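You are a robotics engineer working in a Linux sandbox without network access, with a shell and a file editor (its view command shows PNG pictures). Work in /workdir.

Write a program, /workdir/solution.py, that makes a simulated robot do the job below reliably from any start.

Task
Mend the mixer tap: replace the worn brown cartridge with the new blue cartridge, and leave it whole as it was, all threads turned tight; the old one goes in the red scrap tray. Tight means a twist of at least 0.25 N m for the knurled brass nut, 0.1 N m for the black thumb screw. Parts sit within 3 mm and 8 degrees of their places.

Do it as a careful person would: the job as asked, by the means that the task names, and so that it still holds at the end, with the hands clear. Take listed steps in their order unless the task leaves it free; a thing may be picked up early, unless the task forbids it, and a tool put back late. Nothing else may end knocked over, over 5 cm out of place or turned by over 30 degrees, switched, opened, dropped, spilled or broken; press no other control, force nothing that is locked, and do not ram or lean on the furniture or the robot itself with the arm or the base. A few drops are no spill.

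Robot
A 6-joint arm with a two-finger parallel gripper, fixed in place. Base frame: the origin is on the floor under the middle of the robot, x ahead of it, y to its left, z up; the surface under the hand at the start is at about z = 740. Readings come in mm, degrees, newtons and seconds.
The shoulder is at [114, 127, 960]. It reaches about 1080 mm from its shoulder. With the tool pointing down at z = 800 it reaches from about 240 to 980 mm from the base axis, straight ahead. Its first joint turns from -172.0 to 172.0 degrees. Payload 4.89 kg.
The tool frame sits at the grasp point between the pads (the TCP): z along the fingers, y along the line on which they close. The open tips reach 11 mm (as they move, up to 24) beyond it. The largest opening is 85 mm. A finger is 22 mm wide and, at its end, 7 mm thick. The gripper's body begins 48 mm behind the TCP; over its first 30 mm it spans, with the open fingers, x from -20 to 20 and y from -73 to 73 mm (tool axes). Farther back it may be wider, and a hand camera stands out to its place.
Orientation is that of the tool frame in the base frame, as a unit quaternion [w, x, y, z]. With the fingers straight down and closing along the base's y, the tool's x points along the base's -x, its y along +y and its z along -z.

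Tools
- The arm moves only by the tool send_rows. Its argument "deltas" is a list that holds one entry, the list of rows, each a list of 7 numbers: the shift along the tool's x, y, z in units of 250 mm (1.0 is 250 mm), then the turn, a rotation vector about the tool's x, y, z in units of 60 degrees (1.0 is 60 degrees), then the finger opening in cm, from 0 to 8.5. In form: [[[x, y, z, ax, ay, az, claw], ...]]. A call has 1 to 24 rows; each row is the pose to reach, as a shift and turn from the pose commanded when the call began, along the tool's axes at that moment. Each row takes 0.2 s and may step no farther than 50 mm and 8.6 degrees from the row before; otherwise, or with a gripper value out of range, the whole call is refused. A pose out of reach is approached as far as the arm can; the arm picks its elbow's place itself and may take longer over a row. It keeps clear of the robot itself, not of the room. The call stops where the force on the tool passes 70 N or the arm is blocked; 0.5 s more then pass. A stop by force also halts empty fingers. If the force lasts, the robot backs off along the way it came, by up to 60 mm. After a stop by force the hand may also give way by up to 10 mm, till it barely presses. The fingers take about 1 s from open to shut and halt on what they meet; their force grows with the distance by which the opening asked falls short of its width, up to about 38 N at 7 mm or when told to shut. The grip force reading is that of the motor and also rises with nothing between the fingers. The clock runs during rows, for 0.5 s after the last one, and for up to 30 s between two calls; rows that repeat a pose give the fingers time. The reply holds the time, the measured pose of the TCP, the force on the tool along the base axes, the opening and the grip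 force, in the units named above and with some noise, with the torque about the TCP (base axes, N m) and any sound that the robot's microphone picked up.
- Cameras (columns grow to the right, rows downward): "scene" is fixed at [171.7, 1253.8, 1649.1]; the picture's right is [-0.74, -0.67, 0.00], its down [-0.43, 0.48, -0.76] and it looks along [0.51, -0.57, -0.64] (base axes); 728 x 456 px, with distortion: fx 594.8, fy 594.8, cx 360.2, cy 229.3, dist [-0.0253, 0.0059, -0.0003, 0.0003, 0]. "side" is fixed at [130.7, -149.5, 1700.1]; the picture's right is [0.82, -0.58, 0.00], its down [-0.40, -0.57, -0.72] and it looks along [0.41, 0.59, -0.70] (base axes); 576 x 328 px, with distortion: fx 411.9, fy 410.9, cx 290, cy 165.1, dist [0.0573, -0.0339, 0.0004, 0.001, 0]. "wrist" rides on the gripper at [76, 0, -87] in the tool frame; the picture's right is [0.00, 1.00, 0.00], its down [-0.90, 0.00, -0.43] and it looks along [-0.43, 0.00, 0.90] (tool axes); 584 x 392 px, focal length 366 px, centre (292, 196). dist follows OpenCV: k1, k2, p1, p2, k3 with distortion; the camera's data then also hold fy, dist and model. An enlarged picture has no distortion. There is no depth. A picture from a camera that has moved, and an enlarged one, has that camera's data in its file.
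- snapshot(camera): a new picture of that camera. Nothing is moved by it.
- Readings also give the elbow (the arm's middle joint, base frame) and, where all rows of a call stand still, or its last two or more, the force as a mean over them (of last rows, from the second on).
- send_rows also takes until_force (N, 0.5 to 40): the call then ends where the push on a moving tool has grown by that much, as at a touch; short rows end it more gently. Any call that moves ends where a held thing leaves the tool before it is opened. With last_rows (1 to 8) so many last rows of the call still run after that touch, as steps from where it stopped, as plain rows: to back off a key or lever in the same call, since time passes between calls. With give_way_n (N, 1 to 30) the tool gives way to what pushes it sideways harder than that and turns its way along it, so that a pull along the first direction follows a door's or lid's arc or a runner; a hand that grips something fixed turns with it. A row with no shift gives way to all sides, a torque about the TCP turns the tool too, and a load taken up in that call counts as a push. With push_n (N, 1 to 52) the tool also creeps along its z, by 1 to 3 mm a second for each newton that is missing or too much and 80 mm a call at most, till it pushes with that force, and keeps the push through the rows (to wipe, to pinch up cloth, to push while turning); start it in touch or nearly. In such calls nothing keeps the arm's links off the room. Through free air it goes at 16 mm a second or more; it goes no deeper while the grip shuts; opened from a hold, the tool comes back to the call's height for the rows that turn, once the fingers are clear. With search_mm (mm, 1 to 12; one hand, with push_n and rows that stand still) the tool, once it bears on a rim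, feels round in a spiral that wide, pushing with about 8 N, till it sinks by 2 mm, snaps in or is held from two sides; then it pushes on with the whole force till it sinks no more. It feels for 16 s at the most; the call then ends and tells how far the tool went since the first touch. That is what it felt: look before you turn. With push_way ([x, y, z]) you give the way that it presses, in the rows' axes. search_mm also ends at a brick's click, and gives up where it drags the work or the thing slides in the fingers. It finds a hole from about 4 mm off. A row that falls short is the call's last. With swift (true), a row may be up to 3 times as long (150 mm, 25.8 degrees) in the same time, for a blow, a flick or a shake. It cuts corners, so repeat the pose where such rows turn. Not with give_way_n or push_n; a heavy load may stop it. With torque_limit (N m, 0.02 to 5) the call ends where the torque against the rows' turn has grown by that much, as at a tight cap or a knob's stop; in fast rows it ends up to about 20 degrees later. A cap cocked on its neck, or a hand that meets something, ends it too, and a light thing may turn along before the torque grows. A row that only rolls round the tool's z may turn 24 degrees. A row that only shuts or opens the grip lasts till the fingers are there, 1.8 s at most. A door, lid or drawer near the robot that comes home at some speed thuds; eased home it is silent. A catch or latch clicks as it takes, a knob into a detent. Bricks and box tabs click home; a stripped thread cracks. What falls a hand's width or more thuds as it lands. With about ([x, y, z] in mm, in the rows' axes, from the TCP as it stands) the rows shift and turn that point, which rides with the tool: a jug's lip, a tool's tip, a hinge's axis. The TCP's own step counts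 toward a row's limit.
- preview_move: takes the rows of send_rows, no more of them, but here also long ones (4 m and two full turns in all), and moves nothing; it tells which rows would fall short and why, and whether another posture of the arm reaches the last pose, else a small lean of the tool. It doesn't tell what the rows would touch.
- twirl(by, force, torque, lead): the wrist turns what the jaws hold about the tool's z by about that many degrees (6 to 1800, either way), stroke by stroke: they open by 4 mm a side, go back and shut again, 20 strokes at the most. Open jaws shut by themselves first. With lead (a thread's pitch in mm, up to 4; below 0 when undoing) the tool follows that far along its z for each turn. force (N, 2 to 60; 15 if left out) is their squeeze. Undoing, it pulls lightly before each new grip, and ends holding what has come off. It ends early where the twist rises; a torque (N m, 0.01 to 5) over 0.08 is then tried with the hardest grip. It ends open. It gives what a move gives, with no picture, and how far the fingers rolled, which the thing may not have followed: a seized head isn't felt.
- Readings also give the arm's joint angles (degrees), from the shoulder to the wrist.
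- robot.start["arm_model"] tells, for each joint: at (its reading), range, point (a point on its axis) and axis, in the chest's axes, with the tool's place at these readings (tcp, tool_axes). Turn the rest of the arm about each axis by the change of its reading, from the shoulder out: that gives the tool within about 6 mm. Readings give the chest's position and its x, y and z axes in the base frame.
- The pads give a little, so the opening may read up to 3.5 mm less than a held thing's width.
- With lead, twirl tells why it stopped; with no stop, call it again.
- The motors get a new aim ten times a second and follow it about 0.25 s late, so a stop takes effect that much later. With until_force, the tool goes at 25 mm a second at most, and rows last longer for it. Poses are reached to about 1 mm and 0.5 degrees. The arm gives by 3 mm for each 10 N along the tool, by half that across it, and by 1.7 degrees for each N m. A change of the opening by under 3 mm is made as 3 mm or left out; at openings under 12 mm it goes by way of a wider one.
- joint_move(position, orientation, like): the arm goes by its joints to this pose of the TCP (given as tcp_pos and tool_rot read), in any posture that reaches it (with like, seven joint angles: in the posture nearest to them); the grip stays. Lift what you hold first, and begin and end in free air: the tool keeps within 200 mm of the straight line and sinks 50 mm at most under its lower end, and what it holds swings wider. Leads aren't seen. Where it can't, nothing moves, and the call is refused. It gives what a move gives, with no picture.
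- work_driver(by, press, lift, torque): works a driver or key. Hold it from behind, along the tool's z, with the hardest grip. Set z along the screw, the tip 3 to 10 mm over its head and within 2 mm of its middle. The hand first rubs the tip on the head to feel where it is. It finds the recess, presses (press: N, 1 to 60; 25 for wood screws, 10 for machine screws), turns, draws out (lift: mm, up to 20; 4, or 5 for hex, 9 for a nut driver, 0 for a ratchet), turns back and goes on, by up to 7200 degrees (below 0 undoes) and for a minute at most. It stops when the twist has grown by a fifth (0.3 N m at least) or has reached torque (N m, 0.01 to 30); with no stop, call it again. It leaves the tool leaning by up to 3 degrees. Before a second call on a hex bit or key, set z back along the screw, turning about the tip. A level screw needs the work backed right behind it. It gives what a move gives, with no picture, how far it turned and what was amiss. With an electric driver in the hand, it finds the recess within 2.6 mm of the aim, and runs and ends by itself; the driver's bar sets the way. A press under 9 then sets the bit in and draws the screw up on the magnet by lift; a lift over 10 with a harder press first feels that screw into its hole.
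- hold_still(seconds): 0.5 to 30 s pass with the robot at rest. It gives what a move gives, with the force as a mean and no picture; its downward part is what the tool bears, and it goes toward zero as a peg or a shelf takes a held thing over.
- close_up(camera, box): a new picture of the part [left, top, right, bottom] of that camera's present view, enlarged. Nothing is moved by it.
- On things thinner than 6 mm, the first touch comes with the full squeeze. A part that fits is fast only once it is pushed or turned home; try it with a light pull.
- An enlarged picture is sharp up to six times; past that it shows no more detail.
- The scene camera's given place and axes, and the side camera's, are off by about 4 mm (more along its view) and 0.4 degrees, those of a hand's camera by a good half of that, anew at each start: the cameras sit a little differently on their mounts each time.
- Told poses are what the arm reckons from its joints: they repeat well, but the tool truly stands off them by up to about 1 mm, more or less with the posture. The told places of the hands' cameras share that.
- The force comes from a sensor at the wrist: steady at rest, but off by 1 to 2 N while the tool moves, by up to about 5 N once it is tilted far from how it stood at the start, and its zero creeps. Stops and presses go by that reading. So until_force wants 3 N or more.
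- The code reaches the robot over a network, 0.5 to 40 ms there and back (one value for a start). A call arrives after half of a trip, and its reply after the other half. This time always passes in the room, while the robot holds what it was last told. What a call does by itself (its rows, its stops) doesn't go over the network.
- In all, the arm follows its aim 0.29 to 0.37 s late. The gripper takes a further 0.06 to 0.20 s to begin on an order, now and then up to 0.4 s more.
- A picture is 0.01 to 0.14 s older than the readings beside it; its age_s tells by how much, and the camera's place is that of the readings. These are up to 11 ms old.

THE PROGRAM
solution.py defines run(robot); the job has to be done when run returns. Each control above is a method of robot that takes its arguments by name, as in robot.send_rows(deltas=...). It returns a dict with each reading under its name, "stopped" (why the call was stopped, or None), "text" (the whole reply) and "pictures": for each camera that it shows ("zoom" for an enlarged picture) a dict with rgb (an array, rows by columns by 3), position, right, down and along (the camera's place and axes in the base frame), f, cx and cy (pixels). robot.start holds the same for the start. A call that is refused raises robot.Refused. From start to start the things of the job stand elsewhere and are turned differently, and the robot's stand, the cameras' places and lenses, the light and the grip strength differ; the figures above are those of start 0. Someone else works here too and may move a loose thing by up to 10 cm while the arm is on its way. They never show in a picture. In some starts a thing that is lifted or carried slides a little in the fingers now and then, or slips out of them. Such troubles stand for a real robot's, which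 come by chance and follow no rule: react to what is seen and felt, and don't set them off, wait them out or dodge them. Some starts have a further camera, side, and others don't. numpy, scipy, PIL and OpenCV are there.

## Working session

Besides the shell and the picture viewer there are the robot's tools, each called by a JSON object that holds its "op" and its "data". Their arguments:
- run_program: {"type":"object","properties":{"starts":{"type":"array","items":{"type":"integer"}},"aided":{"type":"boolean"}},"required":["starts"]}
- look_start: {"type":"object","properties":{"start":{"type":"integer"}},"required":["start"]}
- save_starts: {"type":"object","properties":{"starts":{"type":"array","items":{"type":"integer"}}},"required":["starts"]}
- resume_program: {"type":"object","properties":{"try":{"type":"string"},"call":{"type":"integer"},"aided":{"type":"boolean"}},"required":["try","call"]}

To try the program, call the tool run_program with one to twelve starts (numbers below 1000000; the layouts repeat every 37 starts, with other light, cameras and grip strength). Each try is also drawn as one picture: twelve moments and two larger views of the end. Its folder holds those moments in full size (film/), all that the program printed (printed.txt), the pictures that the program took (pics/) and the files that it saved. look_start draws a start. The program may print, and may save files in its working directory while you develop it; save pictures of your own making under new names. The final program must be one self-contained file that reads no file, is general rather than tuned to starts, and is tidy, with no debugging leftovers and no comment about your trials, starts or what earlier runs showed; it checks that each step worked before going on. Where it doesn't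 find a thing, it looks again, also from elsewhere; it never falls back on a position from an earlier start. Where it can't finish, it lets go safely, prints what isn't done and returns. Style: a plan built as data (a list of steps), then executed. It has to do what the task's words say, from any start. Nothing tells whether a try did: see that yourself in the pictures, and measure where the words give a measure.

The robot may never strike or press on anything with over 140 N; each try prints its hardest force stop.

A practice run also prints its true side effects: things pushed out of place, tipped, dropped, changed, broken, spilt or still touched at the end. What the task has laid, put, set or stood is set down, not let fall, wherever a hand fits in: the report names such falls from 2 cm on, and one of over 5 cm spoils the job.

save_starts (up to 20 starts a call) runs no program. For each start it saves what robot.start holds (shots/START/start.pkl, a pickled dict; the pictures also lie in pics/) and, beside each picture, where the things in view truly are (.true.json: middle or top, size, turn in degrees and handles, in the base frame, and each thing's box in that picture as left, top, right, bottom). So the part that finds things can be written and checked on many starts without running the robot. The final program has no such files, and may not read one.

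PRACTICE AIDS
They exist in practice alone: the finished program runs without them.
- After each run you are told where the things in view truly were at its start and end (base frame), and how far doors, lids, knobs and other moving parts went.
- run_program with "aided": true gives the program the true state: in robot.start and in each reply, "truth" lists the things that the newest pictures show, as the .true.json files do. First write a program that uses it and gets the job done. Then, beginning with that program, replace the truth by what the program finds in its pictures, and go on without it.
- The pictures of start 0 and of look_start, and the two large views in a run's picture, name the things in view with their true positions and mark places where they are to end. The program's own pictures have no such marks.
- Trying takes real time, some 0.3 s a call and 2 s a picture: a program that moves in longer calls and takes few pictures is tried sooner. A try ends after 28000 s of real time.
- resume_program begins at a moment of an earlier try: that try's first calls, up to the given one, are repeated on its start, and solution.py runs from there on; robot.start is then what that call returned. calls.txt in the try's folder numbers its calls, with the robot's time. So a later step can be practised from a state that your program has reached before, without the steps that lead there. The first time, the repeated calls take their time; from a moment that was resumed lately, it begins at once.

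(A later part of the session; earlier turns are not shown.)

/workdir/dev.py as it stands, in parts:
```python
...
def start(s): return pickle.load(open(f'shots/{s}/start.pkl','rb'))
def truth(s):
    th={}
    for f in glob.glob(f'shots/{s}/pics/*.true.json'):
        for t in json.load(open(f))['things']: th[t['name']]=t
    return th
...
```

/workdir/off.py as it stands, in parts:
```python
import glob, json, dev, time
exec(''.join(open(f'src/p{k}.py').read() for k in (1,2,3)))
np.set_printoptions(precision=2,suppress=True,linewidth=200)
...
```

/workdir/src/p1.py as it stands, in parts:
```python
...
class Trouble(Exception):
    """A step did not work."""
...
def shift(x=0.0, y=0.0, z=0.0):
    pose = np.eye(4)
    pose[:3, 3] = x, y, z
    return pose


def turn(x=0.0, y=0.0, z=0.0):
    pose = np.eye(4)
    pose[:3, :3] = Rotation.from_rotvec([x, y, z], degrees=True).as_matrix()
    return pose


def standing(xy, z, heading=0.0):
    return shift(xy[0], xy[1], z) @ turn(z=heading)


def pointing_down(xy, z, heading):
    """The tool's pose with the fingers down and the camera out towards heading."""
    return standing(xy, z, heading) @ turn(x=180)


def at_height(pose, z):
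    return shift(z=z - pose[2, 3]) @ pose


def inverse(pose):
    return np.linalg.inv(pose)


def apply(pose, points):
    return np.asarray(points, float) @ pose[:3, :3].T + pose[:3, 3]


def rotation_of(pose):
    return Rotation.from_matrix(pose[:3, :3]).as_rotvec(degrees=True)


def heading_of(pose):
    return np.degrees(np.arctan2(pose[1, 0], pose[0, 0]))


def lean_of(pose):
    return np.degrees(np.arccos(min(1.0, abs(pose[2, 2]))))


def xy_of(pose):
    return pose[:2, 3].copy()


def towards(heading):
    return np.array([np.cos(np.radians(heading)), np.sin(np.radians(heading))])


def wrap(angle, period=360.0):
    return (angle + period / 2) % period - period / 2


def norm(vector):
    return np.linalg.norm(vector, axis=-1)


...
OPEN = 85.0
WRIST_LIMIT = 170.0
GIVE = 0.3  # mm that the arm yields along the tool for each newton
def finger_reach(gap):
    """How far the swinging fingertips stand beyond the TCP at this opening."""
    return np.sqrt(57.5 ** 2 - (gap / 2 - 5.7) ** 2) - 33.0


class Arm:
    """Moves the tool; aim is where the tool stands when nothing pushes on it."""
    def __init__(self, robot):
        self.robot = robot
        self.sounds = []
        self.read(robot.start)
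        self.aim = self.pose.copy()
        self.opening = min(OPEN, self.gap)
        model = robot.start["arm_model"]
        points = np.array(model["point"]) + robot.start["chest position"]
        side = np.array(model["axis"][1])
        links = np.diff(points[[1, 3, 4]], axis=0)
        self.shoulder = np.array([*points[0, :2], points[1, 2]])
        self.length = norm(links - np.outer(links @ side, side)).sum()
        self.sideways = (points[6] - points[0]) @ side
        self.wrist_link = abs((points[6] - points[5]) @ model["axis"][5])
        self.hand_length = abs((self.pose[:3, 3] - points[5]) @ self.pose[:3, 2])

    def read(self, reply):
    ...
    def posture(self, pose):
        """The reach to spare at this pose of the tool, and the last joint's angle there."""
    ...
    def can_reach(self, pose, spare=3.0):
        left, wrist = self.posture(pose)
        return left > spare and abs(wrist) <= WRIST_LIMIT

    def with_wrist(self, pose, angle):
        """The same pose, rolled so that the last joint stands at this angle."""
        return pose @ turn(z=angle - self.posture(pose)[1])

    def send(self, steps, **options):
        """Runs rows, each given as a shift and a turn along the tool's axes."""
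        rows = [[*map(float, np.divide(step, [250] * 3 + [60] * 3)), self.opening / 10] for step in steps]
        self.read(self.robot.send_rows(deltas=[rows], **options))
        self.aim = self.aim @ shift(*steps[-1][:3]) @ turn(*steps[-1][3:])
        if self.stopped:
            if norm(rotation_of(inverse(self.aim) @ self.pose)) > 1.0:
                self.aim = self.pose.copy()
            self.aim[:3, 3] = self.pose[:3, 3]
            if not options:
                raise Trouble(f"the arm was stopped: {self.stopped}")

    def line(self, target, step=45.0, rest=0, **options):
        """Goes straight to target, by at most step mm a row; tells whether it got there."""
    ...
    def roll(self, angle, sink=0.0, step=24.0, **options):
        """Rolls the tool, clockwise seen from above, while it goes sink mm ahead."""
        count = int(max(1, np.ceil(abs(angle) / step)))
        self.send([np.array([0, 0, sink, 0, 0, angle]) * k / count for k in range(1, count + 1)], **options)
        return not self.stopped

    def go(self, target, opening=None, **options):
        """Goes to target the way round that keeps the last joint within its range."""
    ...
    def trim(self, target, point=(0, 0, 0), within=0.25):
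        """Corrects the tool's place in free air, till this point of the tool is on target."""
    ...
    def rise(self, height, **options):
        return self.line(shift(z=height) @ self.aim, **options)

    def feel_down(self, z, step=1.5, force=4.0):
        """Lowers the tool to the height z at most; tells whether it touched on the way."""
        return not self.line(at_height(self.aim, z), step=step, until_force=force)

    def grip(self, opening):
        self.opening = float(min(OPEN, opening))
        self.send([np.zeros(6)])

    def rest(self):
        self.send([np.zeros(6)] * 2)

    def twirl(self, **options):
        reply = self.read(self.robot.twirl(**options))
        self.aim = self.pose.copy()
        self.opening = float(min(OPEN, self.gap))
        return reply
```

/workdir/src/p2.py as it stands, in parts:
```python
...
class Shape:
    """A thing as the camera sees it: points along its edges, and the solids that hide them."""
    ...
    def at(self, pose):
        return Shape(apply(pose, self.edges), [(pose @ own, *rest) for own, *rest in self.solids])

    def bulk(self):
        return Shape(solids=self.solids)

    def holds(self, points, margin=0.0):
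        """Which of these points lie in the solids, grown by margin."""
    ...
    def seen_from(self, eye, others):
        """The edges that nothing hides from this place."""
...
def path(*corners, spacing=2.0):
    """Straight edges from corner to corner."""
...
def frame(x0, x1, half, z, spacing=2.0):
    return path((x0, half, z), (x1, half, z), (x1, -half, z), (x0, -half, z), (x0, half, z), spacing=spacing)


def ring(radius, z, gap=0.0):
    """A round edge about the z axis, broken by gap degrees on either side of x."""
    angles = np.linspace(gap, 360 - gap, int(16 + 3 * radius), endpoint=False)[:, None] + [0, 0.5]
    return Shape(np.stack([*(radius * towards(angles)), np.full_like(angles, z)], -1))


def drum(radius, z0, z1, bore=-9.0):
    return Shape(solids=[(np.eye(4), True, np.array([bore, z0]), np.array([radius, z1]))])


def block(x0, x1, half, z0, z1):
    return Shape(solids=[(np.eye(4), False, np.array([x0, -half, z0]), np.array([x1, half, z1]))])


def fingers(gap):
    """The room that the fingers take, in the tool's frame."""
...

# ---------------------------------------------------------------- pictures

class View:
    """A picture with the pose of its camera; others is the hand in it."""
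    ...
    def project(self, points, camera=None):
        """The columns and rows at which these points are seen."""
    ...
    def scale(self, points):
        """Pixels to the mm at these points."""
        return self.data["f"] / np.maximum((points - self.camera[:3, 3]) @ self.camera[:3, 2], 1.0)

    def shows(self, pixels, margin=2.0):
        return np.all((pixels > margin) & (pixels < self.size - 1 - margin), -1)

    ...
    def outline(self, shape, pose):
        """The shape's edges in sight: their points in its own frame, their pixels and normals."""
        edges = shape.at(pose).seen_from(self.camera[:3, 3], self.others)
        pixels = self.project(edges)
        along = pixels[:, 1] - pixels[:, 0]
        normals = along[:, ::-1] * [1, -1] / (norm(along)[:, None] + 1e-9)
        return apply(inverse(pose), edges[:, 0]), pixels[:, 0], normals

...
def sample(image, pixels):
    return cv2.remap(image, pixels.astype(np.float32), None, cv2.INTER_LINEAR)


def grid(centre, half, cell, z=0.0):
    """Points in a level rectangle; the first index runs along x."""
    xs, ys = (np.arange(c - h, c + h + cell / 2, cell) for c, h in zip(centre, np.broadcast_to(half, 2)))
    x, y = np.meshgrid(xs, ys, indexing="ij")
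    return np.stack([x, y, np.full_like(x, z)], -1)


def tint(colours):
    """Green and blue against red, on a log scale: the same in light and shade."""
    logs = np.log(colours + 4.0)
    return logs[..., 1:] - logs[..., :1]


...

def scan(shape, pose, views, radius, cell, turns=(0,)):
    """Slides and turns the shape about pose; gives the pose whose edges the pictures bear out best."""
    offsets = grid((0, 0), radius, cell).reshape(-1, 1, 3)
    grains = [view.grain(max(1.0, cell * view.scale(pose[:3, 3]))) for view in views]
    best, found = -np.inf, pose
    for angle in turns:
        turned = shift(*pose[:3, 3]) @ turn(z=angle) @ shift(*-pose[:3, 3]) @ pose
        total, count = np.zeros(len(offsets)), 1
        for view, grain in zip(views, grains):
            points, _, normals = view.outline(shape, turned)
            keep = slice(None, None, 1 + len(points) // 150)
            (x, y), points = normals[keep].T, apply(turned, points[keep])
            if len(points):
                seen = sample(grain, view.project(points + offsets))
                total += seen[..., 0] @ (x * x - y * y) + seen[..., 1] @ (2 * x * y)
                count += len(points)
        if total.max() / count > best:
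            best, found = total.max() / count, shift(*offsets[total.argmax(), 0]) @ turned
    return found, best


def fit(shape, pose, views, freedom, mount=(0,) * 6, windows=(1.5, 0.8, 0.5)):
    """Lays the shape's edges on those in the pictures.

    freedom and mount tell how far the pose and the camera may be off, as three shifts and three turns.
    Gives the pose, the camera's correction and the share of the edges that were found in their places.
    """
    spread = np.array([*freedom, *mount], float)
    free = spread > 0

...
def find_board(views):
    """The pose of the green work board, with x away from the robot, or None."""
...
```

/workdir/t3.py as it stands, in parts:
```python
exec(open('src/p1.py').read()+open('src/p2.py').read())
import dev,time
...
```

```bash
cd /workdir && python3 - <<'EOF'
import re
s=open('src/p2.py').read()
a=s.index('def scan('); b=s.index('def fit(')
s=s[:a]+'''def scan(shape, pose, view, offsets, cell, turns=(0,), count=1):
    """Slides the shape by offsets and turns it; gives the poses that the picture bears out best."""
    grain = view.grain(max(1.0, cell * view.scale(pose[:3, 3])))
    offsets = offsets.reshape(-1, 1, 3)
    poses = [shift(*pose[:3, 3]) @ turn(z=angle) @ shift(*-pose[:3, 3]) @ pose for angle in turns]
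    scores = np.zeros((len(poses), len(offsets)))
    for turned, score in zip(poses, scores):
        points, _, normals = view.outline(shape, turned)
        skip = 1 + len(points) * len(offsets) // 500000
        (x, y), points = normals[::skip].T, apply(turned, points[::skip])
        for first in range(0, len(offsets) if len(points) else 0, 4000):
            seen = sample(grain, view.project(points + offsets[first:first + 4000]))
            agreement = seen[..., 0] * (x * x - y * y) + seen[..., 1] * (2 * x * y)
            score[first:first + 4000] = skip * (agreement - 0.3).sum(1)
    found, best = [], scores.max(0)
    while len(found) < count and np.isfinite(best).any():
        place = best.argmax()
        found.append(shift(*offsets[place, 0]) @ poses[scores[:, place].argmax()])
        best[norm(offsets[:, 0] - offsets[place]) < 12] = -np.inf
    return found


'''+s[b:]
s=s.replace('''# ---------------------------------------------------------------- pictures
''','''def hand_points(gap):
    """Points over the gripper and its camera, in the tool's frame."""
    tip = finger_reach(gap)
    levels = [(11, gap / 2 + 7, tip), (11, gap / 2 + 9, tip - 9), (14, gap / 2 + 18, tip - 18),
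              (20, gap / 2 + 31, tip - 36), (20, gap / 2 + 31, -48), (40, max(45, gap / 2 + 31), -78)]
    slices = [grid((0, 0), (x, y), 7.0, z) for x, y, z in levels] + [grid((76, 0), 24, 8.0, -62)]
    return np.concatenate([points.reshape(-1, 3) for points in slices])


# ---------------------------------------------------------------- pictures
''')
s=s.replace('''    xs, ys = (np.arange(c - h, c + h + cell / 2, cell) for c, h in zip(centre, np.broadcast_to(half, 2)))''','''    xs, ys = (np.linspace(c - h, c + h, round(2 * h / cell) + 1) for c, h in zip(centre, np.broadcast_to(half, 2)))''')
open('src/p2.py','w').write(s)

s=open('src/p1.py').read()
s=s.replace('''        self.aim = self.pose.copy()
        self.opening = min(OPEN, self.gap)
''','''        self.aim = self.pose.copy()
        self.opening = min(OPEN, self.gap)
        self.zero = 0.0
''')
s=s.replace('''    def twirl(self, **options):
        reply = self.read(self.robot.twirl(**options))
        self.aim = self.pose.copy()
        self.opening = float(min(OPEN, self.gap))
        return reply
''','''    def tare(self):
        self.rest()
        self.zero = self.force[2]

    def load(self, push, most):
        """Goes up or down, by most mm at the most, till the tool pushes so hard; tells whether it does."""
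        gone = 0.0
        for _ in range(6):
            lack = push - (self.force[2] - self.zero)
            step = np.clip(gone + 1.1 * GIVE * lack, -most, most) - gone
            if abs(lack) < max(1.0, 0.12 * abs(push)) or abs(step) < 0.1:
                break
            self.rise(-step, step=2.5, rest=2)
            gone += step
        return abs(push - (self.force[2] - self.zero)) < max(1.0, 0.4 * abs(push))
''')
s=s.replace('''            if not options:
                raise Trouble(f"the arm was stopped: {self.stopped}")
''','''            if not options:
                raise Trouble(f"the arm was {self.stopped}")
''')
open('src/p1.py','w').write(s)
EOF
cat > src/p3.py <<'EOF'


# ------------------------------------------------------------------- parts

TABLE_Z = 740.0
BOARD_Z = 749.0
BOARD_HALF = np.array([130.0, 305.0])
TRAVEL_Z = 930.0
TRAY_FLOOR = 4.0
ANY_SIDE = tuple(range(0, 360, 30))

# Tints against the board's green, each with its tolerance.
GREEN = ((0.0, 0.0), 0.09)
TAN = ((-0.285, -0.35), 0.09)
GREY = ((-0.18, -0.08), 0.12)
RED = ((-1.35, -1.3), 0.45)
BLUE = ((0.25, 0.9), 0.55)
BROWN = ((-0.42, -0.75), 0.25)
BRASS = ((-0.45, -1.5), 0.55)


@dataclass(eq=False)
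class Part:
    name: str
    shape: Shape
    height: float
    paint: tuple
    turns: tuple = (0,)      # headings in which it looks different
    width: float = 0.0       # between the jaws
    pinch: float = 0.0       # height of the fingertips on it
    sides: tuple = ANY_SIDE  # headings of the tool that can take it
    seat: float = 0.0        # height of its foot on the tap
    entry: float = 0.0       # how far over its seat it begins to engage
    pitch: float = 0.0       # of its thread
    thread: float = 0.0      # how far over its seat the thread ends
    torque: float = 0.0      # N m to which it is tightened
    rest: np.ndarray = field(default_factory=shift)  # its pose on a level top
    holder: object = None    # the part or the hand that carries it
    pose: np.ndarray = None  # in the holder's frame, else in the base frame


def make_parts():
    """The tap, with its parts fitted, then the new cartridge and the scrap tray."""
    everyway = tuple(range(0, 360, 10))
    spout = block(20, 112, 13, -16, 1) + path((30, 13, 0), (111, 13, 0), (111, -13, 0), (30, -13, 0), spacing=5)
    tap = Part("tap", frame(-53.4, 76.3, 64.8, 12.8, spacing=4) + block(-53, 76, 64.5, 0, 12.5)
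               + ring(27.1, 17.9) + drum(26.5, 12, 17) + drum(23.9, 17, 78) + spout.at(shift(z=66) @ turn(y=-4.8))
               + ring(24, 78) + ring(16.5, 90, 14) + ring(13.9, 90, 17) + drum(16.4, 78, 90, 14),
               146, GREY, everyway)
    lug = (block(12, 15.4, 2.7, 8, 30.6) + path((12.4, 2.7, 30.6), (15.4, 2.7, 30.6), (15.4, -2.7, 30.6), (12.4, -2.7, 30.6), spacing=0.7)
           + path((15.4, 2.7, 30.6), (15.4, 2.7, 8), (15.4, -2.7, 8), (15.4, -2.7, 30.6), spacing=1.5))
    cartridge = (ring(12.5, 1.3, 14) + ring(12.5, 32, 14) + drum(12.5, 0, 32) + lug
                 + ring(9.1, 32) + ring(9.1, 41) + drum(9.1, 32, 41)
                 + frame(-4, 4, 4, 42.5, spacing=1.3) + frame(-4, 4, 4, 57.6, spacing=1) + ring(1.85, 58) + block(-4, 4, 4, 42, 57.6))
    old, new = (Part(name, cartridge, 58, paint, everyway, width=8, pinch=44, sides=(90, 270, 0, 180), seat=72, entry=18)
                for name, paint in (("worn cartridge", BROWN), ("new cartridge", BLUE)))
    nut = Part("nut", ring(21, 25.3) + ring(19.9, 27) + ring(9.7, 27) + ring(21, 0.5) + drum(20.9, 0, 25.3, 9.7) + drum(19.8, 25, 27, 9.7),
               27, BRASS, width=41.5, pinch=7.5, seat=80, entry=10, pitch=1.5, thread=4.5, torque=0.33)
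    cover = Part("cover", ring(22.6, 33.2) + ring(10.5, 36) + ring(24, 0.5) + drum(24, 0, 30, 10.5) + drum(22.5, 30, 33.2, 10.5),
                 36, GREY, width=48, pinch=11.5, seat=78, entry=28)
    tail = block(10, 88, 9.8, -5, 0) + path((20, 9.7, 0), (88, 9.7, 0), (88, -9.7, 0), (20, -9.7, 0), spacing=3)
    lever = Part("lever", ring(15.8, 16.3, 40) + ring(12.9, 19.1, 40) + drum(15.8, 0, 16.3) + drum(12.9, 16, 19)
                 + tail.at(shift(z=15.6) @ turn(y=-7.8)),
                 31, GREY, everyway, width=32, pinch=2.5, sides=(0, 180), seat=115, entry=15, rest=shift(z=4.4) @ turn(y=16))
    screw = Part("thumb screw", ring(8, 22) + drum(8.8, 10, 20.3) + drum(7.9, 20, 22),
                 22, GREY, width=18, pinch=12.5, seat=124, entry=9, pitch=0.8, thread=3.0, torque=0.15)
    wall = block(47, 50, 50, 0, 20.2) + path((50.3, -38, 20.3), (50.3, 38, 20.3), spacing=4)
    tray = Part("scrap tray", sum((wall.at(turn(z=angle)) for angle in (90, 180, 270)), wall), 22, RED, tuple(range(0, 90, 6)))
    for part in (old, nut, cover, lever, screw):
        part.holder, part.pose = tap, shift(z=part.seat)
    return dict(tap=tap, old=old, nut=nut, cover=cover, lever=lever, screw=screw, new=new, tray=tray)
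EOF
cat > src/p4.py <<'EOF'


# ------------------------------------------------------- what is where

HAND = "hand"
SURE = 0.5  # the share of a thing's edges that must be found


class Bench:
    """Keeps track of where the things are, by looking with the hand's camera."""

    def __init__(self, robot):
        self.robot = robot
        self.arm = Arm(robot)
        self.parts = make_parts()
        self.tap, self.tray = self.parts["tap"], self.parts["tray"]
        self.lens = View(robot.start["pictures"]["wrist"])
        self.mount = inverse(self.arm.pose) @ self.lens.told
        self.error = np.eye(4)  # how the camera truly sits against its told place
        self.board = None
        self.green = None

    def place_of(self, part):
        if part.holder is None:
            return part.pose
        return (self.arm.pose if part.holder is HAND else self.place_of(part.holder)) @ part.pose

    def attach(self, part, holder, place=None):
        """Notes that the part is now carried by holder, at this place in the base frame."""
        place = self.place_of(part) if place is None else place
        part.holder, part.pose = holder, np.eye(4)
        part.pose = inverse(self.place_of(part)) @ place

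    def held(self):
        return next((part for part in self.parts.values() if part.holder is HAND), None)

    def loose(self):
        return [part for part in self.parts.values() if part.holder is None and part.pose is not None]

    def shape_of(self, part, without=None):
        """The part with all that it carries, in its own frame."""
        carried = [each for each in self.parts.values() if each.holder is part and each is not without]
        return sum((self.shape_of(each, without).at(each.pose) for each in carried), part.shape)

    def surroundings(self, part=None):
        """All that stands on the bench but this part."""
        return sum((self.shape_of(each, part).at(each.pose) for each in self.loose() if each is not part), Shape())

    def in_the_way(self, part, tool):
        """What may hide the part from the camera, with the tool at this pose."""
        hand, held = fingers(self.arm.gap), self.held()
        if held not in (None, part):
            hand += self.shape_of(held).at(held.pose)
        return (hand.at(tool) + self.surroundings(part)).bulk()

    def floor_at(self, xy):
        on_board = np.all(np.abs(apply(inverse(self.board), [*xy, 0])[:2]) < BOARD_HALF)
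        return BOARD_Z if on_board else TABLE_Z

    def matches(self, view, points, paint):
        """Where a grid of points shows this paint."""
        colours = cv2.GaussianBlur(view.colours(points), (0, 0), 0.7)
        return (norm(tint(colours) - self.green - paint[0]) < paint[1]) & (colours.sum(-1) > 20)

    def travel(self, target):
        """Goes over everything to the place above target, at travelling height."""
        arm = self.arm
        if arm.aim[2, 3] < TRAVEL_Z - 1:
            arm.line(at_height(arm.aim, TRAVEL_Z))
        arm.go(at_height(target, max(target[2, 3], TRAVEL_Z)), rest=1)

    def wide_view(self):
        view = View(self.robot.snapshot(camera="wrist")["pictures"]["wrist"])
        view.camera = view.told @ self.error
        return view

    def focus(self, part):
        """The edges by which the part is measured, in the base frame."""
        edges = self.shape_of(part).edges
        return Shape(edges[norm(edges[:, 0, :2]) < (80 if part is self.tray else 30)]).at(self.place_of(part))

    def close_view(self, part):
        pixels = self.lens.project(self.focus(part).edges[:, 0], self.arm.pose @ self.mount @ self.error)
        middle = (pixels.min(0) + pixels.max(0)) / 2
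        half = self.lens.size / 2 * np.clip(np.max((np.ptp(pixels, axis=0) + 40) / self.lens.size), 0.2, 1.0)
        middle = np.clip(middle, half, self.lens.size - half)
        box = [int(side) for side in (*(middle - half), *(middle + half))]
        view = View(self.robot.close_up(camera="wrist", box=box)["pictures"]["zoom"], self.in_the_way(part, self.arm.pose))
        view.camera = view.told @ self.error
        return view

    def viewpoints(self, part, target, wrist):
        """Poses of the tool from which most of the target's edges are in sight."""
        middle = target.edges[:, 0].mean(0)
        whole = target + self.shape_of(part).at(self.place_of(part)).bulk() if part else target
        offsets = ((45, 0), (30, 55), (30, -55), (80, 0)) if self.held() else ((0, 0), (-50, 0), (-100, 0))
        for swing in (0, 60, -60, 120, -120, 180):
            above = self.arm.with_wrist(pointing_down(middle, TRAVEL_Z, 0), np.clip(wrap(wrist + swing), -160, 160))
            for x, y in offsets:
                tool = above @ shift(-x, -y)
                camera = tool @ self.mount
                seen = whole.seen_from(camera[:3, 3], self.in_the_way(part, tool))
                count = self.lens.shows(self.lens.project(seen[:, 0], camera), 10).sum()
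                if self.arm.can_reach(tool) and count >= 0.75 * len(whole.seen_from(camera[:3, 3], Shape())):
                    yield tool
                    break

    def settle(self, part, pose, view, radius):
        """Fits a standing part near this pose; gives the better pose and how well it fits."""
        shape, cell = self.shape_of(part), max(0.6, 1.5 / view.scale(pose[:3, 3]))
        turns = (0, -4, 4, -8, 8) if len(part.turns) > 1 else (0,)
        pose, = scan(shape, pose, view, grid((0, 0), radius, cell), cell, turns)
        level = standing(xy_of(pose), pose[2, 3], heading_of(pose))
        level, _, share = fit(shape.at(inverse(level) @ pose), level, [view], (3, 3, 0.3, 0, 0, 5 * (len(turns) > 1)),
                              windows=(2 * cell, cell, 0.5))
        return level @ inverse(standing(xy_of(pose), pose[2, 3], heading_of(pose))) @ pose, share

    def is_painted(self, part, pose, view):
        """Whether the part's colour shows where it would be at this pose."""
        points = apply(pose, view.outline(self.shape_of(part), pose)[0] * [0.85, 0.85, 0.85])
        return len(points) > 0 and self.matches(view, points[None], part.paint).mean() > 0.15

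    def spot(self, part, view, centre, half):
        """Searches a wide picture for a loose part, within half of centre; tells whether it is there."""
        view.others = self.in_the_way(part, self.arm.pose)
        guesses = [] if part.pose is None else [part.pose]
        for widely in (False, True):
            if widely:
                points = grid(centre, half, 3.0, BOARD_Z + 0.6 * min(part.height, 45))
                likely = cv2.blur(self.matches(view, points, part.paint).astype(np.float32), (11, 11)) > 0.15
                for other in self.loose():
                    if other not in (part, self.tray):
                        likely &= norm(points[..., :2] - xy_of(other.pose)) > (60 if other is self.tap else 20)
                if not likely.any():
                    return False
                middle = points[likely].mean(0)
                pose = standing(middle, BOARD_Z, 0 if part.pose is None else heading_of(part.pose)) @ part.rest
                guesses = scan(self.shape_of(part), pose, view, points[likely] - middle, 3.0, part.turns, count=4)
                guesses = [shift(z=self.floor_at(xy_of(guess)) - BOARD_Z) @ guess for guess in guesses]
            fits = [self.settle(part, guess, view, 9) for guess in guesses]
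            fits = [(pose, share) for pose, share in fits if share > SURE and self.is_painted(part, pose, view)]
            if fits:
                part.pose = max(fits, key=lambda found: found[1])[0]
                return True
        return False

    def review(self, view):
        """Follows the loose things that a wide picture should show, in case one was moved."""
        for part in self.loose():
            view.others = self.in_the_way(part, self.arm.pose)
            _, pixels, _ = view.outline(self.shape_of(part), part.pose)
            whole = self.shape_of(part).at(part.pose).seen_from(view.camera[:3, 3], Shape())
            if view.shows(pixels, 6).sum() > 0.75 * len(whole):
                before = part.pose
                if self.spot(part, view, xy_of(before), 130) and norm(xy_of(part.pose) - xy_of(before)) < 4:
                    part.pose = before

    def overlook(self, aside=0.0, swing=0.0):
        """Takes a picture of the whole board from high up."""
        middle, heading = apply(self.board, [0, aside, 0])[:2], heading_of(self.board) + 180
        poses = (pointing_down(middle + back * towards(heading), 1100, heading + swing) for back in range(110, 900, 10))
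        self.travel(next(pose for pose in poses if self.arm.can_reach(pose)))
        return self.wide_view()

    def search(self, *parts):
        """Looks the whole bench over for these loose parts, from one place after another."""
        for aside, swing in ((0, 0), (-150, -20), (150, 20)):
            view = self.overlook(aside, swing)
            if self.green is None:
                self.green = np.median(tint(view.colours(apply(self.board, grid((0, 0), BOARD_HALF - 20, 8)))), (0, 1))
            parts = [part for part in parts if not self.spot(part, view, xy_of(self.board), (270, 400))]
            if not parts:
                return view
        raise Trouble(f"the {parts[0].name} is nowhere to be seen")

    def locate(self, part, wrist=0.0):
        """Measures where a loose part stands, from close by; follows it if it was moved."""
        for _ in range(4):
            before = part.pose
            for tool, _ in zip(self.viewpoints(part, self.focus(part), wrist), range(2)):
                self.travel(tool)
                self.review(self.wide_view())
                if norm(xy_of(part.pose) - xy_of(before)) > 25:
                    break
                view = self.close_view(part)
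                pose, share = self.settle(part, part.pose, view, 6)
                if share > SURE and self.is_painted(part, pose, view):
                    part.pose = pose
                    return view
            else:
                self.search(part)
        raise Trouble(f"the {part.name} can't be made out")

    def inspect(self, part):
        """Measures how a held or fitted part sits, from where the hand is; tells whether it was made out."""
        view, shape, place = self.close_view(part), self.shape_of(part), self.place_of(part)
        upright = self.arm.pose if part.holder is HAND else np.eye(4)
        pivot = shift(*apply(place, [0, 0, part.pinch + 6])) @ turn(*rotation_of(upright))
        shape, spin = shape.at(inverse(pivot) @ place), 4 * (len(part.turns) > 1)
        best = 0.0
        for lean in (0, -6, 6, -12, 12):
            guess, = scan(shape, pivot @ turn(y=lean), view, grid((0, 0), 1.5 if best == 0 else 9, 0.5), 0.5)
            pose, _, share = fit(shape, guess, [view], (4, 1, 4, 1.5, 6, spin), windows=(2, 1.5, 1, 0.7, 0.5))
            if share > best:
                best, found = share, pose
            if best > SURE + 0.15:
                break
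        if best > SURE:
            self.attach(part, part.holder, found @ inverse(pivot) @ place)
        return best > SURE

    def calibrate(self):
        """Finds how the camera sits on the hand, from pictures of the tap taken all round."""
        tap, views, places = self.tap, [], []
        shape = self.shape_of(tap)
        for wrist in (-120, 0, 120):
            self.travel(next(self.viewpoints(tap, self.focus(tap), wrist)))
            views += [self.wide_view(), self.close_view(tap)]
            views[-2].others = views[-1].others
            places += scan(shape, tap.pose, views[-1], grid((0, 0), 18, 0.8), 0.8)
        middle = np.mean([place[:3, 3] for place in places], 0)
        drift = np.mean([(middle - place[:3, 3]) @ view.camera[:3, :3] for place, view in zip(places, views[1::2])], 0)
        for view in views:
            view.camera = view.camera @ shift(*drift)
        pose, error, share = fit(shape, standing(middle, BOARD_Z, heading_of(tap.pose)), views, (3, 3, 0, 0, 0, 3),
                                 (4, 4, 6, 0.5, 0.5, 0.5), windows=(3, 2, 1.5, 1, 0.7, 0.5, 0.5))
        if share < SURE + 0.1:
            raise Trouble("the pictures of the tap don't agree")
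        tap.pose, self.error = pose, self.error @ shift(*drift) @ error
EOF
cat > src/p5.py <<'EOF'


# ----------------------------------------------------------------- the job

STROKE = 330.0


class Job(Bench):
    """The steps of the repair. Each can be run again after a trouble, and goes on from what it finds."""

    def __init__(self, robot):
        super().__init__(robot)
        self.room = None  # points on the bench, and which of them were seen to be bare

    # -- taking and setting down

    def can_work_at(self, tool):
        return self.arm.can_reach(tool) and self.arm.can_reach(at_height(tool, TRAVEL_Z))

    def is_clear(self, part, tool, margin):
        """Whether the opened hand keeps off the bench and all else, at this pose."""
        points = apply(tool, hand_points(part.width + 14))
        return points[:, 2].min() > self.floor_at(xy_of(tool)) + 1 and not self.surroundings(part).holds(points, margin).any()

    @staticmethod
    def grasp(part, side, lean=0.0):
        """The tool's pose on a part, in the part's frame."""
        back = finger_reach(part.width) - 7 + 9 * abs(np.sin(np.radians(lean)))
        return shift(z=part.pinch + 7) @ turn(z=side) @ turn(y=lean) @ shift(z=back) @ turn(x=180)

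    def choose_grasp(self, part, goal=None):
        """The pose in which to take the part; best one that also reaches the part's goal."""
        place, fitted = self.place_of(part), part.holder is not None
        options = []
        for lean in (0,) if fitted else (0, 8, -8, 16, -16, 24, -24, 32, -32):
            for rank, side in enumerate(part.sides):
                grasp = self.grasp(part, side, lean)
                if self.can_work_at(place @ grasp):
                    cost = abs(lean) + abs(self.arm.posture(place @ grasp)[1]) / 60 + (rank if part.sides is not ANY_SIDE else 0)
                    options.append((cost + 50 * (goal is not None and not self.can_work_at(goal @ grasp)), place @ grasp))
        for margin in (5, 2):
            for _, tool in sorted(options, key=lambda option: option[0]):
                if fitted or self.is_clear(part, tool, margin):
                    return tool
        raise Trouble(f"the hand can't get at the {part.name}")

    def surround(self, part, tool):
        """Brings the open jaws down round the part."""
        arm = self.arm
        arm.opening = part.width + 14
        self.travel(tool)
        above = shift(z=min(part.height - part.pinch + 6, TRAVEL_Z - tool[2, 3])) @ tool
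        arm.line(above, step=30)
        arm.trim(above)
        if arm.feel_down(tool[2, 3], step=4.0):
            raise Trouble(f"the fingers met something over the {part.name}")
        arm.trim(tool)
        arm.tare()

    def check_grip(self, part):
        if not -4 < self.arm.gap - part.width < 4:
            raise Trouble(f"the {part.name} isn't between the fingers")

    def clasp(self, part):
        self.arm.grip(0)
        self.check_grip(part)

    def lift(self, part):
        """Draws the clasped part off the tap, or off the bench."""
        arm, fitted = self.arm, part.holder is not None
        place, holder = self.place_of(part), part.holder
        self.attach(part, HAND)
        if not arm.rise(min(part.entry + 6 if fitted else 8, TRAVEL_Z - arm.aim[2, 3]), step=4.0,
                        until_force=20 if part.name == "cover" else 7) and arm.gap > part.width - 4:
            self.attach(part, holder, place)
            raise Trouble(f"the {part.name} doesn't come free")
        arm.line(at_height(arm.aim, TRAVEL_Z), step=25, rest=1)
        self.check_hold(part)

    def check_hold(self, part):
        self.check_grip(part)
        if not self.inspect(part):
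            raise Trouble(f"the {part.name} can't be made out in the hand")

    def take(self, part, goal=None):
        if part.holder is not HAND:
            self.locate(part.holder or part)
            self.surround(part, self.choose_grasp(part, goal))
            self.clasp(part)
            self.lift(part)

    def release(self, part, holder):
        """Opens the jaws and leaves the part with holder."""
        arm = self.arm
        self.attach(part, holder)
        arm.grip(part.width + 12)
        arm.rise(min(part.height - part.pinch + 6, TRAVEL_Z - arm.aim[2, 3]), step=10)

    def set_down(self, part, goal):
        """Stands the held part at goal, feeling for the surface."""
        arm = self.arm
        self.travel(goal @ inverse(part.pose))
        arm.line(shift(z=20) @ goal @ inverse(part.pose), step=30, rest=1)
        self.check_hold(part)
        tool = goal @ inverse(part.pose)
        arm.line(shift(z=6) @ tool, step=8)
        touched = arm.feel_down(tool[2, 3] - 4, force=3.0)
        self.check_grip(part)
        if not touched or arm.pose[2, 3] > tool[2, 3] + 3:
            raise Trouble(f"the {part.name} doesn't meet the surface where it should")
        self.release(part, None)
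        part.pose = standing(xy_of(part.pose), (goal @ inverse(part.rest))[2, 3], heading_of(part.pose)) @ part.rest

    def parking_places(self, part):
        """Bare places in reach for the held part, the roomiest and nearest first."""
        points, bare = self.room
        bare = bare.copy()
        for edge in self.surroundings().edges[:, 0]:
            bare &= norm(points[..., :2] - edge[:2]) > 4
        space = 5.0 * cv2.distanceTransform(np.pad(bare, 1).astype(np.uint8), cv2.DIST_L2, 5)[1:-1, 1:-1]
        to_tap = norm(points[..., :2] - xy_of(self.tap.pose))
        cost = to_tap / 8 + 3 * np.maximum(0, 55 - space) + 10 * (BOARD_Z - points[..., 2])
        cost[(space < 30) | (to_tap < 115)] = np.inf
        for index in np.argsort(cost[::2, ::2], axis=None)[:np.isfinite(cost[::2, ::2]).sum()]:
            point = points[::2, ::2].reshape(-1, 3)[index]
            for swing in (0, 30, -30, 60, -60, 90, -90):
                tool = self.arm.with_wrist(pointing_down(point, TRAVEL_Z, 0), swing)
                goal = standing(point, point[2], heading_of(tool @ part.pose)) @ part.rest
                tool = goal @ inverse(part.pose)
                if not self.can_work_at(tool):
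                    continue
                local = apply(inverse(self.board) @ goal, part.shape.edges[:, 0]) - apply(inverse(self.board), points[0, 0])
                if map_coordinates(space, local[:, :2].T / 5.0, order=1).min() > 8 and self.is_clear(part, tool, 12):
                    yield goal
                    break

    def lay_aside(self, part):
        """Sets the held part down on a bare place, after a look at that place."""
        for _ in range(4):
            goal = next(self.parking_places(part), None)
            if goal is None:
                break
            patch = (ring(part.width / 2 + 12, 0) + ring(10, 0)).at(at_height(goal, self.floor_at(xy_of(goal))))
            self.travel(next(self.viewpoints(None, patch, 0), goal @ inverse(part.pose)))
            view = self.wide_view()
            self.review(view)
            points = patch.seen_from(view.camera[:3, 3], self.in_the_way(None, self.arm.pose))[None, :, 0]
            bare = points.size and (self.matches(view, points, GREEN) | self.matches(view, points, TAN)).mean() > 0.85
            if bare and self.is_clear(part, goal @ inverse(part.pose), 8):
                return self.set_down(part, goal)
            self.room[1][norm(self.room[0][..., :2] - xy_of(goal)) < 20] = False
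        raise Trouble(f"there is no room for the {part.name}")

    # -- threads

    def is_fast(self):
        """Tries the clasped part with a light pull."""
        self.arm.rest()
        height = self.arm.aim[2, 3]
        fast = self.arm.load(-5.0, 3.0)
        self.arm.line(at_height(self.arm.aim, height), step=2.5)
        return fast

    def surround_thread(self, part, wrist):
        self.locate(self.tap)
        self.surround(part, self.arm.with_wrist(self.tap.pose @ shift(z=part.pose[2, 3]) @ self.grasp(part, 0), wrist))

    def stroke(self, part, angle, **options):
        """Turns the clasped part along its thread; tells whether it went all the way."""
        arm, before = self.arm, self.arm.wrist
        went = arm.roll(angle, part.pitch * angle / 360, **options)
        part.pose[2, 3] = np.clip(part.pose[2, 3] - part.pitch * (arm.wrist - before) / 360, part.seat, part.seat + part.thread)
        return went

    def swing_back(self, part, wrist):
        self.arm.grip(part.width + 10)
        self.arm.roll(wrist - self.arm.wrist)

    def undo(self, part):
        """Unscrews the part till a light pull lifts it; ends with the jaws on it."""
        self.surround_thread(part, STROKE / 2)
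        for _ in range(8):
            self.clasp(part)
            self.stroke(part, -STROKE)
            if part.pose[2, 3] > part.seat + part.thread - 0.1 and not self.is_fast():
                return
            self.swing_back(part, STROKE / 2)
        raise Trouble(f"the {part.name} doesn't come off its thread")

    def wind_up(self, part):
        """Turns on by degrees while the twist grows; tells whether it reached the part's torque."""
        arm = self.arm
        for count in range(25):
            arm.rest()
            twist = arm.twist - self.no_twist
            if twist >= part.torque:
                return True
            if arm.wrist > WRIST_LIMIT - 2 or (count > 3 and twist < 0.04):
                break
            self.stroke(part, float(np.clip(20 * (part.torque - twist), 1.0, 3.0)))
        return False

    def tighten(self, part):
        """Screws the part down: briskly at first, slowly near its seat, and at last to its torque."""
        arm = self.arm
        self.surround_thread(part, -STROKE / 2)
        for _ in range(9):
            self.clasp(part)
            self.no_twist = arm.twist
            arm.rest()
            arm.load(4.0, 3.0)
            brisk = min(STROKE / 2 - arm.wrist, 360 * (part.pose[2, 3] - part.seat) / part.pitch - 200)
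            free = brisk < 24 or self.stroke(part, brisk, torque_limit=0.12)
            tight = False
            while not tight and arm.wrist < STROKE / 2 - 5:
                if not free:
                    tight = self.wind_up(part)
                if not tight and arm.wrist < STROKE / 2 - 5:
                    free = self.stroke(part, min(120.0, STROKE / 2 - arm.wrist), step=5.0, torque_limit=0.07)
            arm.rest()
            arm.load(0.0, 3.0)
            if tight:
                break
            self.swing_back(part, -STROKE / 2)
        else:
            raise Trouble(f"the {part.name} doesn't get tight")
        part.pose = shift(z=part.seat)
        arm.grip(part.width + 12)
        arm.line(at_height(arm.aim, TRAVEL_Z), step=15, rest=1)
        self.check_seat(part)

    # -- fitting

    def check_seat(self, part):
        """Looks whether a fitted part is down on its seat."""
        self.locate(self.tap, self.arm.wrist)
        if not self.inspect(part):
            raise Trouble(f"the {part.name} can't be made out on the tap")
        if abs(part.pose[2, 3] - part.seat) > 1.5:
            raise Trouble(f"the {part.name} stands {part.pose[2, 3] - part.seat:.1f} mm off its seat")
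        part.pose = shift(z=part.seat)

    def goal_of(self, part):
        """The part's place on the tap; one with a thread may face any way."""
        goal = self.tap.pose @ shift(z=part.seat)
        if part.pitch and part.holder is HAND:
            goal = goal @ turn(z=self.arm.posture(goal @ inverse(part.pose))[1])
        return goal

    def offer(self, part, slack):
        """Brings the part to the tap and lowers it till it rests within slack of its seat."""
        arm = self.arm
        self.take(part, None if part.pitch else self.goal_of(part))
        if not self.can_work_at(self.goal_of(part) @ inverse(part.pose)):
            self.lay_aside(part)
            self.take(part, None if part.pitch else self.goal_of(part))
        self.locate(self.tap, arm.posture(self.goal_of(part) @ inverse(part.pose))[1])
        self.travel(self.goal_of(part) @ inverse(part.pose))
        self.check_hold(part)
        goal, foot = self.goal_of(part), part.pose[:3, 3]
        tool = goal @ inverse(part.pose)
        above = at_height(tool, min(tool[2, 3] + part.entry + 4, TRAVEL_Z))
        arm.trim(at_height(tool, TRAVEL_Z), foot)
        if arm.line(above, step=4.0, until_force=4.0):
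            arm.trim(above, foot)
            arm.tare()
            arm.feel_down(tool[2, 3] - 2.5)
        self.check_hold(part)
        miss = inverse(goal) @ self.place_of(part)
        if miss[2, 3] > slack or norm(miss[:2, 3]) > 2 or lean_of(miss) > 5:
            raise Trouble(f"the {part.name} doesn't go on: it stands {miss[2, 3]:.1f} mm high")

    # -- the steps

    def find_things(self):
        for _ in range(3):
            fixed = [name for name in self.robot.start["pictures"] if name != "wrist"]
            self.board = find_board([View(self.robot.snapshot(camera=name)["pictures"][name]) for name in fixed])
            if self.board is not None:
                break
            self.arm.go(turn(z=-20) @ self.arm.aim)
        else:
            raise Trouble("the work board is nowhere to be seen")
        view = self.search(self.tap, self.tray, self.parts["new"])
        self.calibrate()
        view.camera = view.told @ self.error
        rim = frame(-BOARD_HALF[0], BOARD_HALF[0], BOARD_HALF[1], 0, spacing=10)
        self.board, _, _ = fit(rim, self.board, [view], (15, 15, 0, 0, 0, 4), windows=(30, 15, 8, 4))
        points = apply(self.board, grid((-55, 0), BOARD_HALF + [55, 0], 5.0))
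        on_board = apply(inverse(self.board), points)[..., 0] > -BOARD_HALF[0]
        points[~on_board, 2] = TABLE_Z
        bare = np.where(on_board, self.matches(view, points, GREEN), self.matches(view, points, TAN))
        bare = cv2.medianBlur(bare.astype(np.uint8), 3) > 0
        bare[1:] &= on_board[1:] == on_board[:-1]
        self.room = points, bare

    def loosen_screw(self, screw, lever):
        """The undone screw stays in the lever's hole, and goes along with the lever."""
        self.undo(screw)
        self.arm.feel_down(self.arm.aim[2, 3] - 3, force=3.0)
        self.release(screw, self.tap)

    def remove(self, part, rider=None):
        if part.holder is self.tap and part.pitch:
            self.undo(part)
            self.lift(part)
        elif part.holder is self.tap:
            if rider:
                rider.holder, rider.pose = part, shift(z=rider.seat - part.seat)
            self.take(part)
        if part.holder is HAND:
            self.lay_aside(part)

    def scrap(self, part):
        self.take(part)
        self.locate(self.tray)
        floor = self.tray.pose @ shift(z=TRAY_FLOOR)
        for inward in (0, 12, 24):
            xy = xy_of(floor) * (1 - inward / norm(xy_of(floor)))
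            tool = self.arm.with_wrist(pointing_down(xy, TRAVEL_Z, 0), 0)
            goal = standing(xy, floor[2, 3], heading_of(tool @ part.pose))
            if self.can_work_at(goal @ inverse(part.pose)):
                break
        else:
            raise Trouble("the scrap tray is out of reach")
        self.set_down(part, goal)
        self.check_scrap(part)

    def check_scrap(self, part):
        self.locate(part)
        if np.abs(apply(inverse(self.tray.pose), part.pose[:3, 3])[:2]).max() > 40:
            raise Trouble(f"the {part.name} isn't in the scrap tray")

    def push_on(self, part, force, rider=None):
        self.offer(part, 2.5)
        self.arm.rest()
        self.arm.load(force, 3 + GIVE * force)
        self.arm.load(0.0, 3 + GIVE * force)
        if force > 20 and not self.is_fast():
            raise Trouble(f"the {part.name} hasn't snapped on")
        self.release(part, self.tap)
        part.pose = shift(z=part.seat)
        if rider:
            rider.holder, rider.pose = self.tap, shift(z=rider.seat + rider.thread)
        self.check_seat(part)

    def screw_on(self, part):
        if part.holder is not self.tap:
            self.offer(part, part.thread + 1.5)
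            self.release(part, self.tap)
            part.pose = shift(z=part.seat + part.thread)
        self.tighten(part)

    def recover(self):
        """After a trouble: notes what has left the hand, frees the jaws from the tap and rises."""
        arm, part = self.arm, self.held()
        arm.rest()
        if part is not None and arm.gap < part.width - 4:
            self.attach(part, None)
            part.pose = standing(xy_of(part.pose), BOARD_Z, heading_of(part.pose)) @ part.rest
        if self.held() is None and arm.opening == 0:
            arm.grip(arm.gap + 12)
        if arm.aim[2, 3] < TRAVEL_Z:
            arm.line(at_height(arm.aim, TRAVEL_Z), step=5.0, until_force=20)

    def withdraw(self):
        """Sets down what the hand still holds and takes the hand clear of the work."""
        if self.held() is not None:
            self.lay_aside(self.held())
        if self.board is not None:
            self.overlook()


PLAN = [
    ("find the tap, the new cartridge and the tray", Job.find_things, [], {}),
    ("undo the thumb screw", Job.loosen_screw, ["screw", "lever"], {}),
    ("take off the lever", Job.remove, ["lever", "screw"], {}),
    ("take off the cover", Job.remove, ["cover"], {}),
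    ("take off the nut", Job.remove, ["nut"], {}),
    ("put the worn cartridge in the scrap tray", Job.scrap, ["old"], {}),
    ("put in the new cartridge", Job.push_on, ["new"], {"force": 6.0}),
    ("screw the nut on tight", Job.screw_on, ["nut"], {}),
    ("press on the cover", Job.push_on, ["cover"], {"force": 28.0}),
    ("put on the lever", lambda job, lever, screw: job.push_on(lever, 5.0, screw), ["lever", "screw"], {}),
    ("turn the thumb screw tight", Job.screw_on, ["screw"], {}),
    ("take the hand clear", Job.withdraw, [], {}),
]


def run(robot):
    job = Job(robot)
    for index, (text, step, names, options) in enumerate(PLAN):
        for _ in range(4):
            try:
                step(job, *(job.parts[name] for name in names), **options)
                break
            except (Trouble, robot.Refused) as trouble:
                print(f"Could not {text}: {trouble}.")
                job.recover()
        else:
            print("Not done: " + "; ".join(text for text, *_ in PLAN[index:]) + ".")
            return
    print("The tap is mended.")
EOF
cat > devlog.py <<'EOF'


# ======== development logging
np.set_printoptions(precision=2,suppress=True,linewidth=200)
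import functools, json, traceback, time as _time
_LOG=open('log.txt','w'); _S={'t':0,'n':0,'truth':{},'depth':0}
_NAMES={'tap':'mixer tap','worn cartridge':'worn brown cartridge','new cartridge':'blue cartridge','nut':'nut','cover':'chrome cover','lever':'tap lever','thumb screw':'black thumb screw','scrap tray':'red scrap tray'}
_MID={'tap':(29.7,0,45),'worn cartridge':(1.5,0,29),'new cartridge':(1.5,0,29),'nut':(0,0,13.5),'cover':(0,0,18),'lever':(36.5,0,14.5),'thumb screw':(0,0,11),'scrap tray':(0,0,11)}
def log(*a): print(f"{_S['t']:6.1f} #{_S['n']:<3d}"+' '*_S['depth'],*a,file=_LOG,flush=True)
def _v(T): return np.r_[T[:3,3],rotation_of(T)]
class _Robot:
    def __init__(s,r): s._r=r; s.start=r.start; s.Refused=r.Refused
    def __getattr__(s,name):
        f=getattr(s._r,name)
        def call(**kw):
            r=f(**kw); _S['n']+=1; _S['t']=r.get('time_s',_S['t'])
            if 'truth' in r:
                for t in r['truth']:
                    t['n']=_S['n']; _S['truth'][t['name']]=t
            if name=='send_rows':
                rows=kw['deltas'][0]; L=np.array(rows[-1])*([250]*3+[60]*3+[10])
                extra=[l[:70] for l in r['text'].split('\n') if l.startswith(('heard','stopped','out of')) or 'reach' in l]
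                log(f"  .{len(rows)} {np.round(L,1).tolist()} {({k:v for k,v in kw.items() if k!='deltas'}) or ''} p{r['tcp_pos']} j{r['joint angles'][-1]} F{r.get('mean force',r['force'])} T{r['wrist_torque'][2]} g{r['finger_gap']}",*extra)
            else: log('  .'+name,kw)
            return r
        return call
def _cmp(job,part):
    if part.pose is None: return ''
    P=job.place_of(part); out=f"{part.name} at {P[:3,3]} h{heading_of(P):.1f} lean{lean_of(P):.1f}"
    if part.holder is not None: out+=f" rel{_v(part.pose if part.holder is not HAND else turn(x=180)@part.pose)}"
    t=next((t for k,t in _S['truth'].items() if _NAMES[part.name] in k),None)
    if t and t['n']>=_S['n']-1: out+=f" | err{apply(P,_MID[part.name])-t['centre']} {wrap(heading_of(P)-t['yaw']+90):.1f} tilt{t.get('tilt')}"
    return out
def _wrap(cls,name):
    f=getattr(cls,name)
    @functools.wraps(f)
    def g(self,*a,**k):
        parts=[x for x in a if isinstance(x,Part)]
        if name not in('spot','settle'): log('>',name,*[p.name for p in parts])
        _S['depth']+=1
        try: r=f(self,*a,**k)
        except Trouble as e: _S['depth']-=1; log('!',name,e); raise
        _S['depth']-=1
        if name=='settle': log('  settle',parts[0].name,r[0][:3,3],f'h{heading_of(r[0]):.0f} share {r[1]:.2f}')
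        elif name=='calibrate': log('< cal',_v(self.error),_cmp(self,self.tap))
        elif name in('locate','inspect','spot'): log('<',name,r if isinstance(r,(bool,np.bool_)) else '',f"s{_S.get('share',0):.2f}",_cmp(self,parts[0]))
        elif name in('is_fast','wind_up'): log('<',name,r)
        return r
    setattr(cls,name,g)
for _n in 'locate inspect spot settle calibrate search'.split(): _wrap(Bench,_n)
for _n in 'take surround lift set_down lay_aside undo tighten offer is_fast wind_up check_seat recover'.split(): _wrap(Job,_n)
_fit=fit
def fit(*a,**k):
    r=_fit(*a,**k); _S['share']=r[2]; return r
_run=run
def run(robot):
    try: _run(_Robot(robot))
    except Exception:
        log(traceback.format_exc()); print(traceback.format_exc()[-500:])
EOF
cat > mk.sh <<'EOF'
#!/bin/bash
cd /workdir; cat src/p[1-9].py > solution.py
[ "$1" = final ] || cat devlog.py $1 >> solution.py
python3 -c "import ast;ast.parse(open('solution.py').read())"
EOF
chmod +x mk.sh; ./mk.sh
sed -i 's/for k in (1,2,3)/for k in (1,2,3,4,5)/' off.py
cat > t10.py <<'EOF'
exec(open('off.py').read())
class Rb:
    Refused=KeyError
for r in sorted(glob.glob('runs/01[56]_*')):
    T=json.load(open(r+'/truth.json')); s=int(r.split('start')[1]); rb=Rb(); rb.start=dev.start(s); j=Job(rb)
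    j.board=find_board([View(q) for n,q in rb.start['pictures'].items() if n!='wrist'])
    v=view(sorted(glob.glob(r+'/pics/*wrist.png'))[1]); j.arm.pose=v.tool
    j.green=np.median(tint(v.colours(apply(j.board, grid((0, 0), BOARD_HALF - 20, 8)))), (0, 1))
    out=[]
    for n,tn in (('tap','chrome cover'),('tray','scrap'),('new','blue cartridge')):
        t=time.time(); p=j.parts[n]; ok=j.spot(p,v,xy_of(j.board),(270,400))
        out.append(f"{n} {ok} {xy_of(p.pose)-T[tn].get('centre',T[tn].get('top'))[:2] if ok else ''} {wrap(heading_of(p.pose)-T[tn]['yaw']+90) if ok else 0:.0f} s{j.settle(p,p.pose,v,3)[1] if ok else 0:.2f} {time.time()-t:.1f}s")
    print(s,' | '.join(out))
EOF
python3 t10.py
```

```text
1 tap True [-1.39  1.12] -0 s0.66 5.7s | tray True [-1.17 -1.56] 180 s0.75 0.5s | new True [-2.   -1.68] -2 s0.73 1.8s
10 tap True [ 2.27 -3.56] -0 s0.72 5.8s | tray True [-1.8  -4.77] -0 s0.91 0.5s | new True [ 0.78 -3.74] -65 s0.61 1.7s
13 tap True [-4.33  2.34] 1 s0.85 6.2s | tray True [-3.64  1.33] 90 s1.00 0.5s | new True [-5.08  1.35] 1 s0.80 1.7s
2 tap True [ 6.44 -3.05] 1 s0.78 5.9s | tray True [ 6.49 -7.51] 180 s1.00 0.5s | new True [ 3.56 -5.39] -80 s0.73 1.7s
22 tap True [2.31 6.5 ] 0 s0.68 6.1s | tray True [3.32 4.54] 91 s0.99 0.5s | new True [1.85 5.18] -155 s0.61 1.7s
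28 tap True [1.23 0.97] -0 s0.67 6.1s | tray True [1.29 0.83] 180 s0.72 0.5s | new True [1.05 4.31] 164 s0.62 1.7s
32 tap True [1.34 2.73] -0 s0.83 5.8s | tray True [-0.28  3.18] -179 s0.83 0.5s | new True [0.87 1.8 ] -170 s0.72 1.8s
5 tap True [ 0.42 -0.54] 0 s0.75 6.3s | tray True [-3.25 -2.18] -180 s0.96 0.5s | new True [-0.07 -2.93] -165 s0.66 1.7s
6 tap True [-0.26 -3.45] 1 s0.82 5.9s | tray True [-3.12 -3.92] -180 s0.96 0.5s | new True [ 1.25 -2.37] 60 s0.71 1.7s
```

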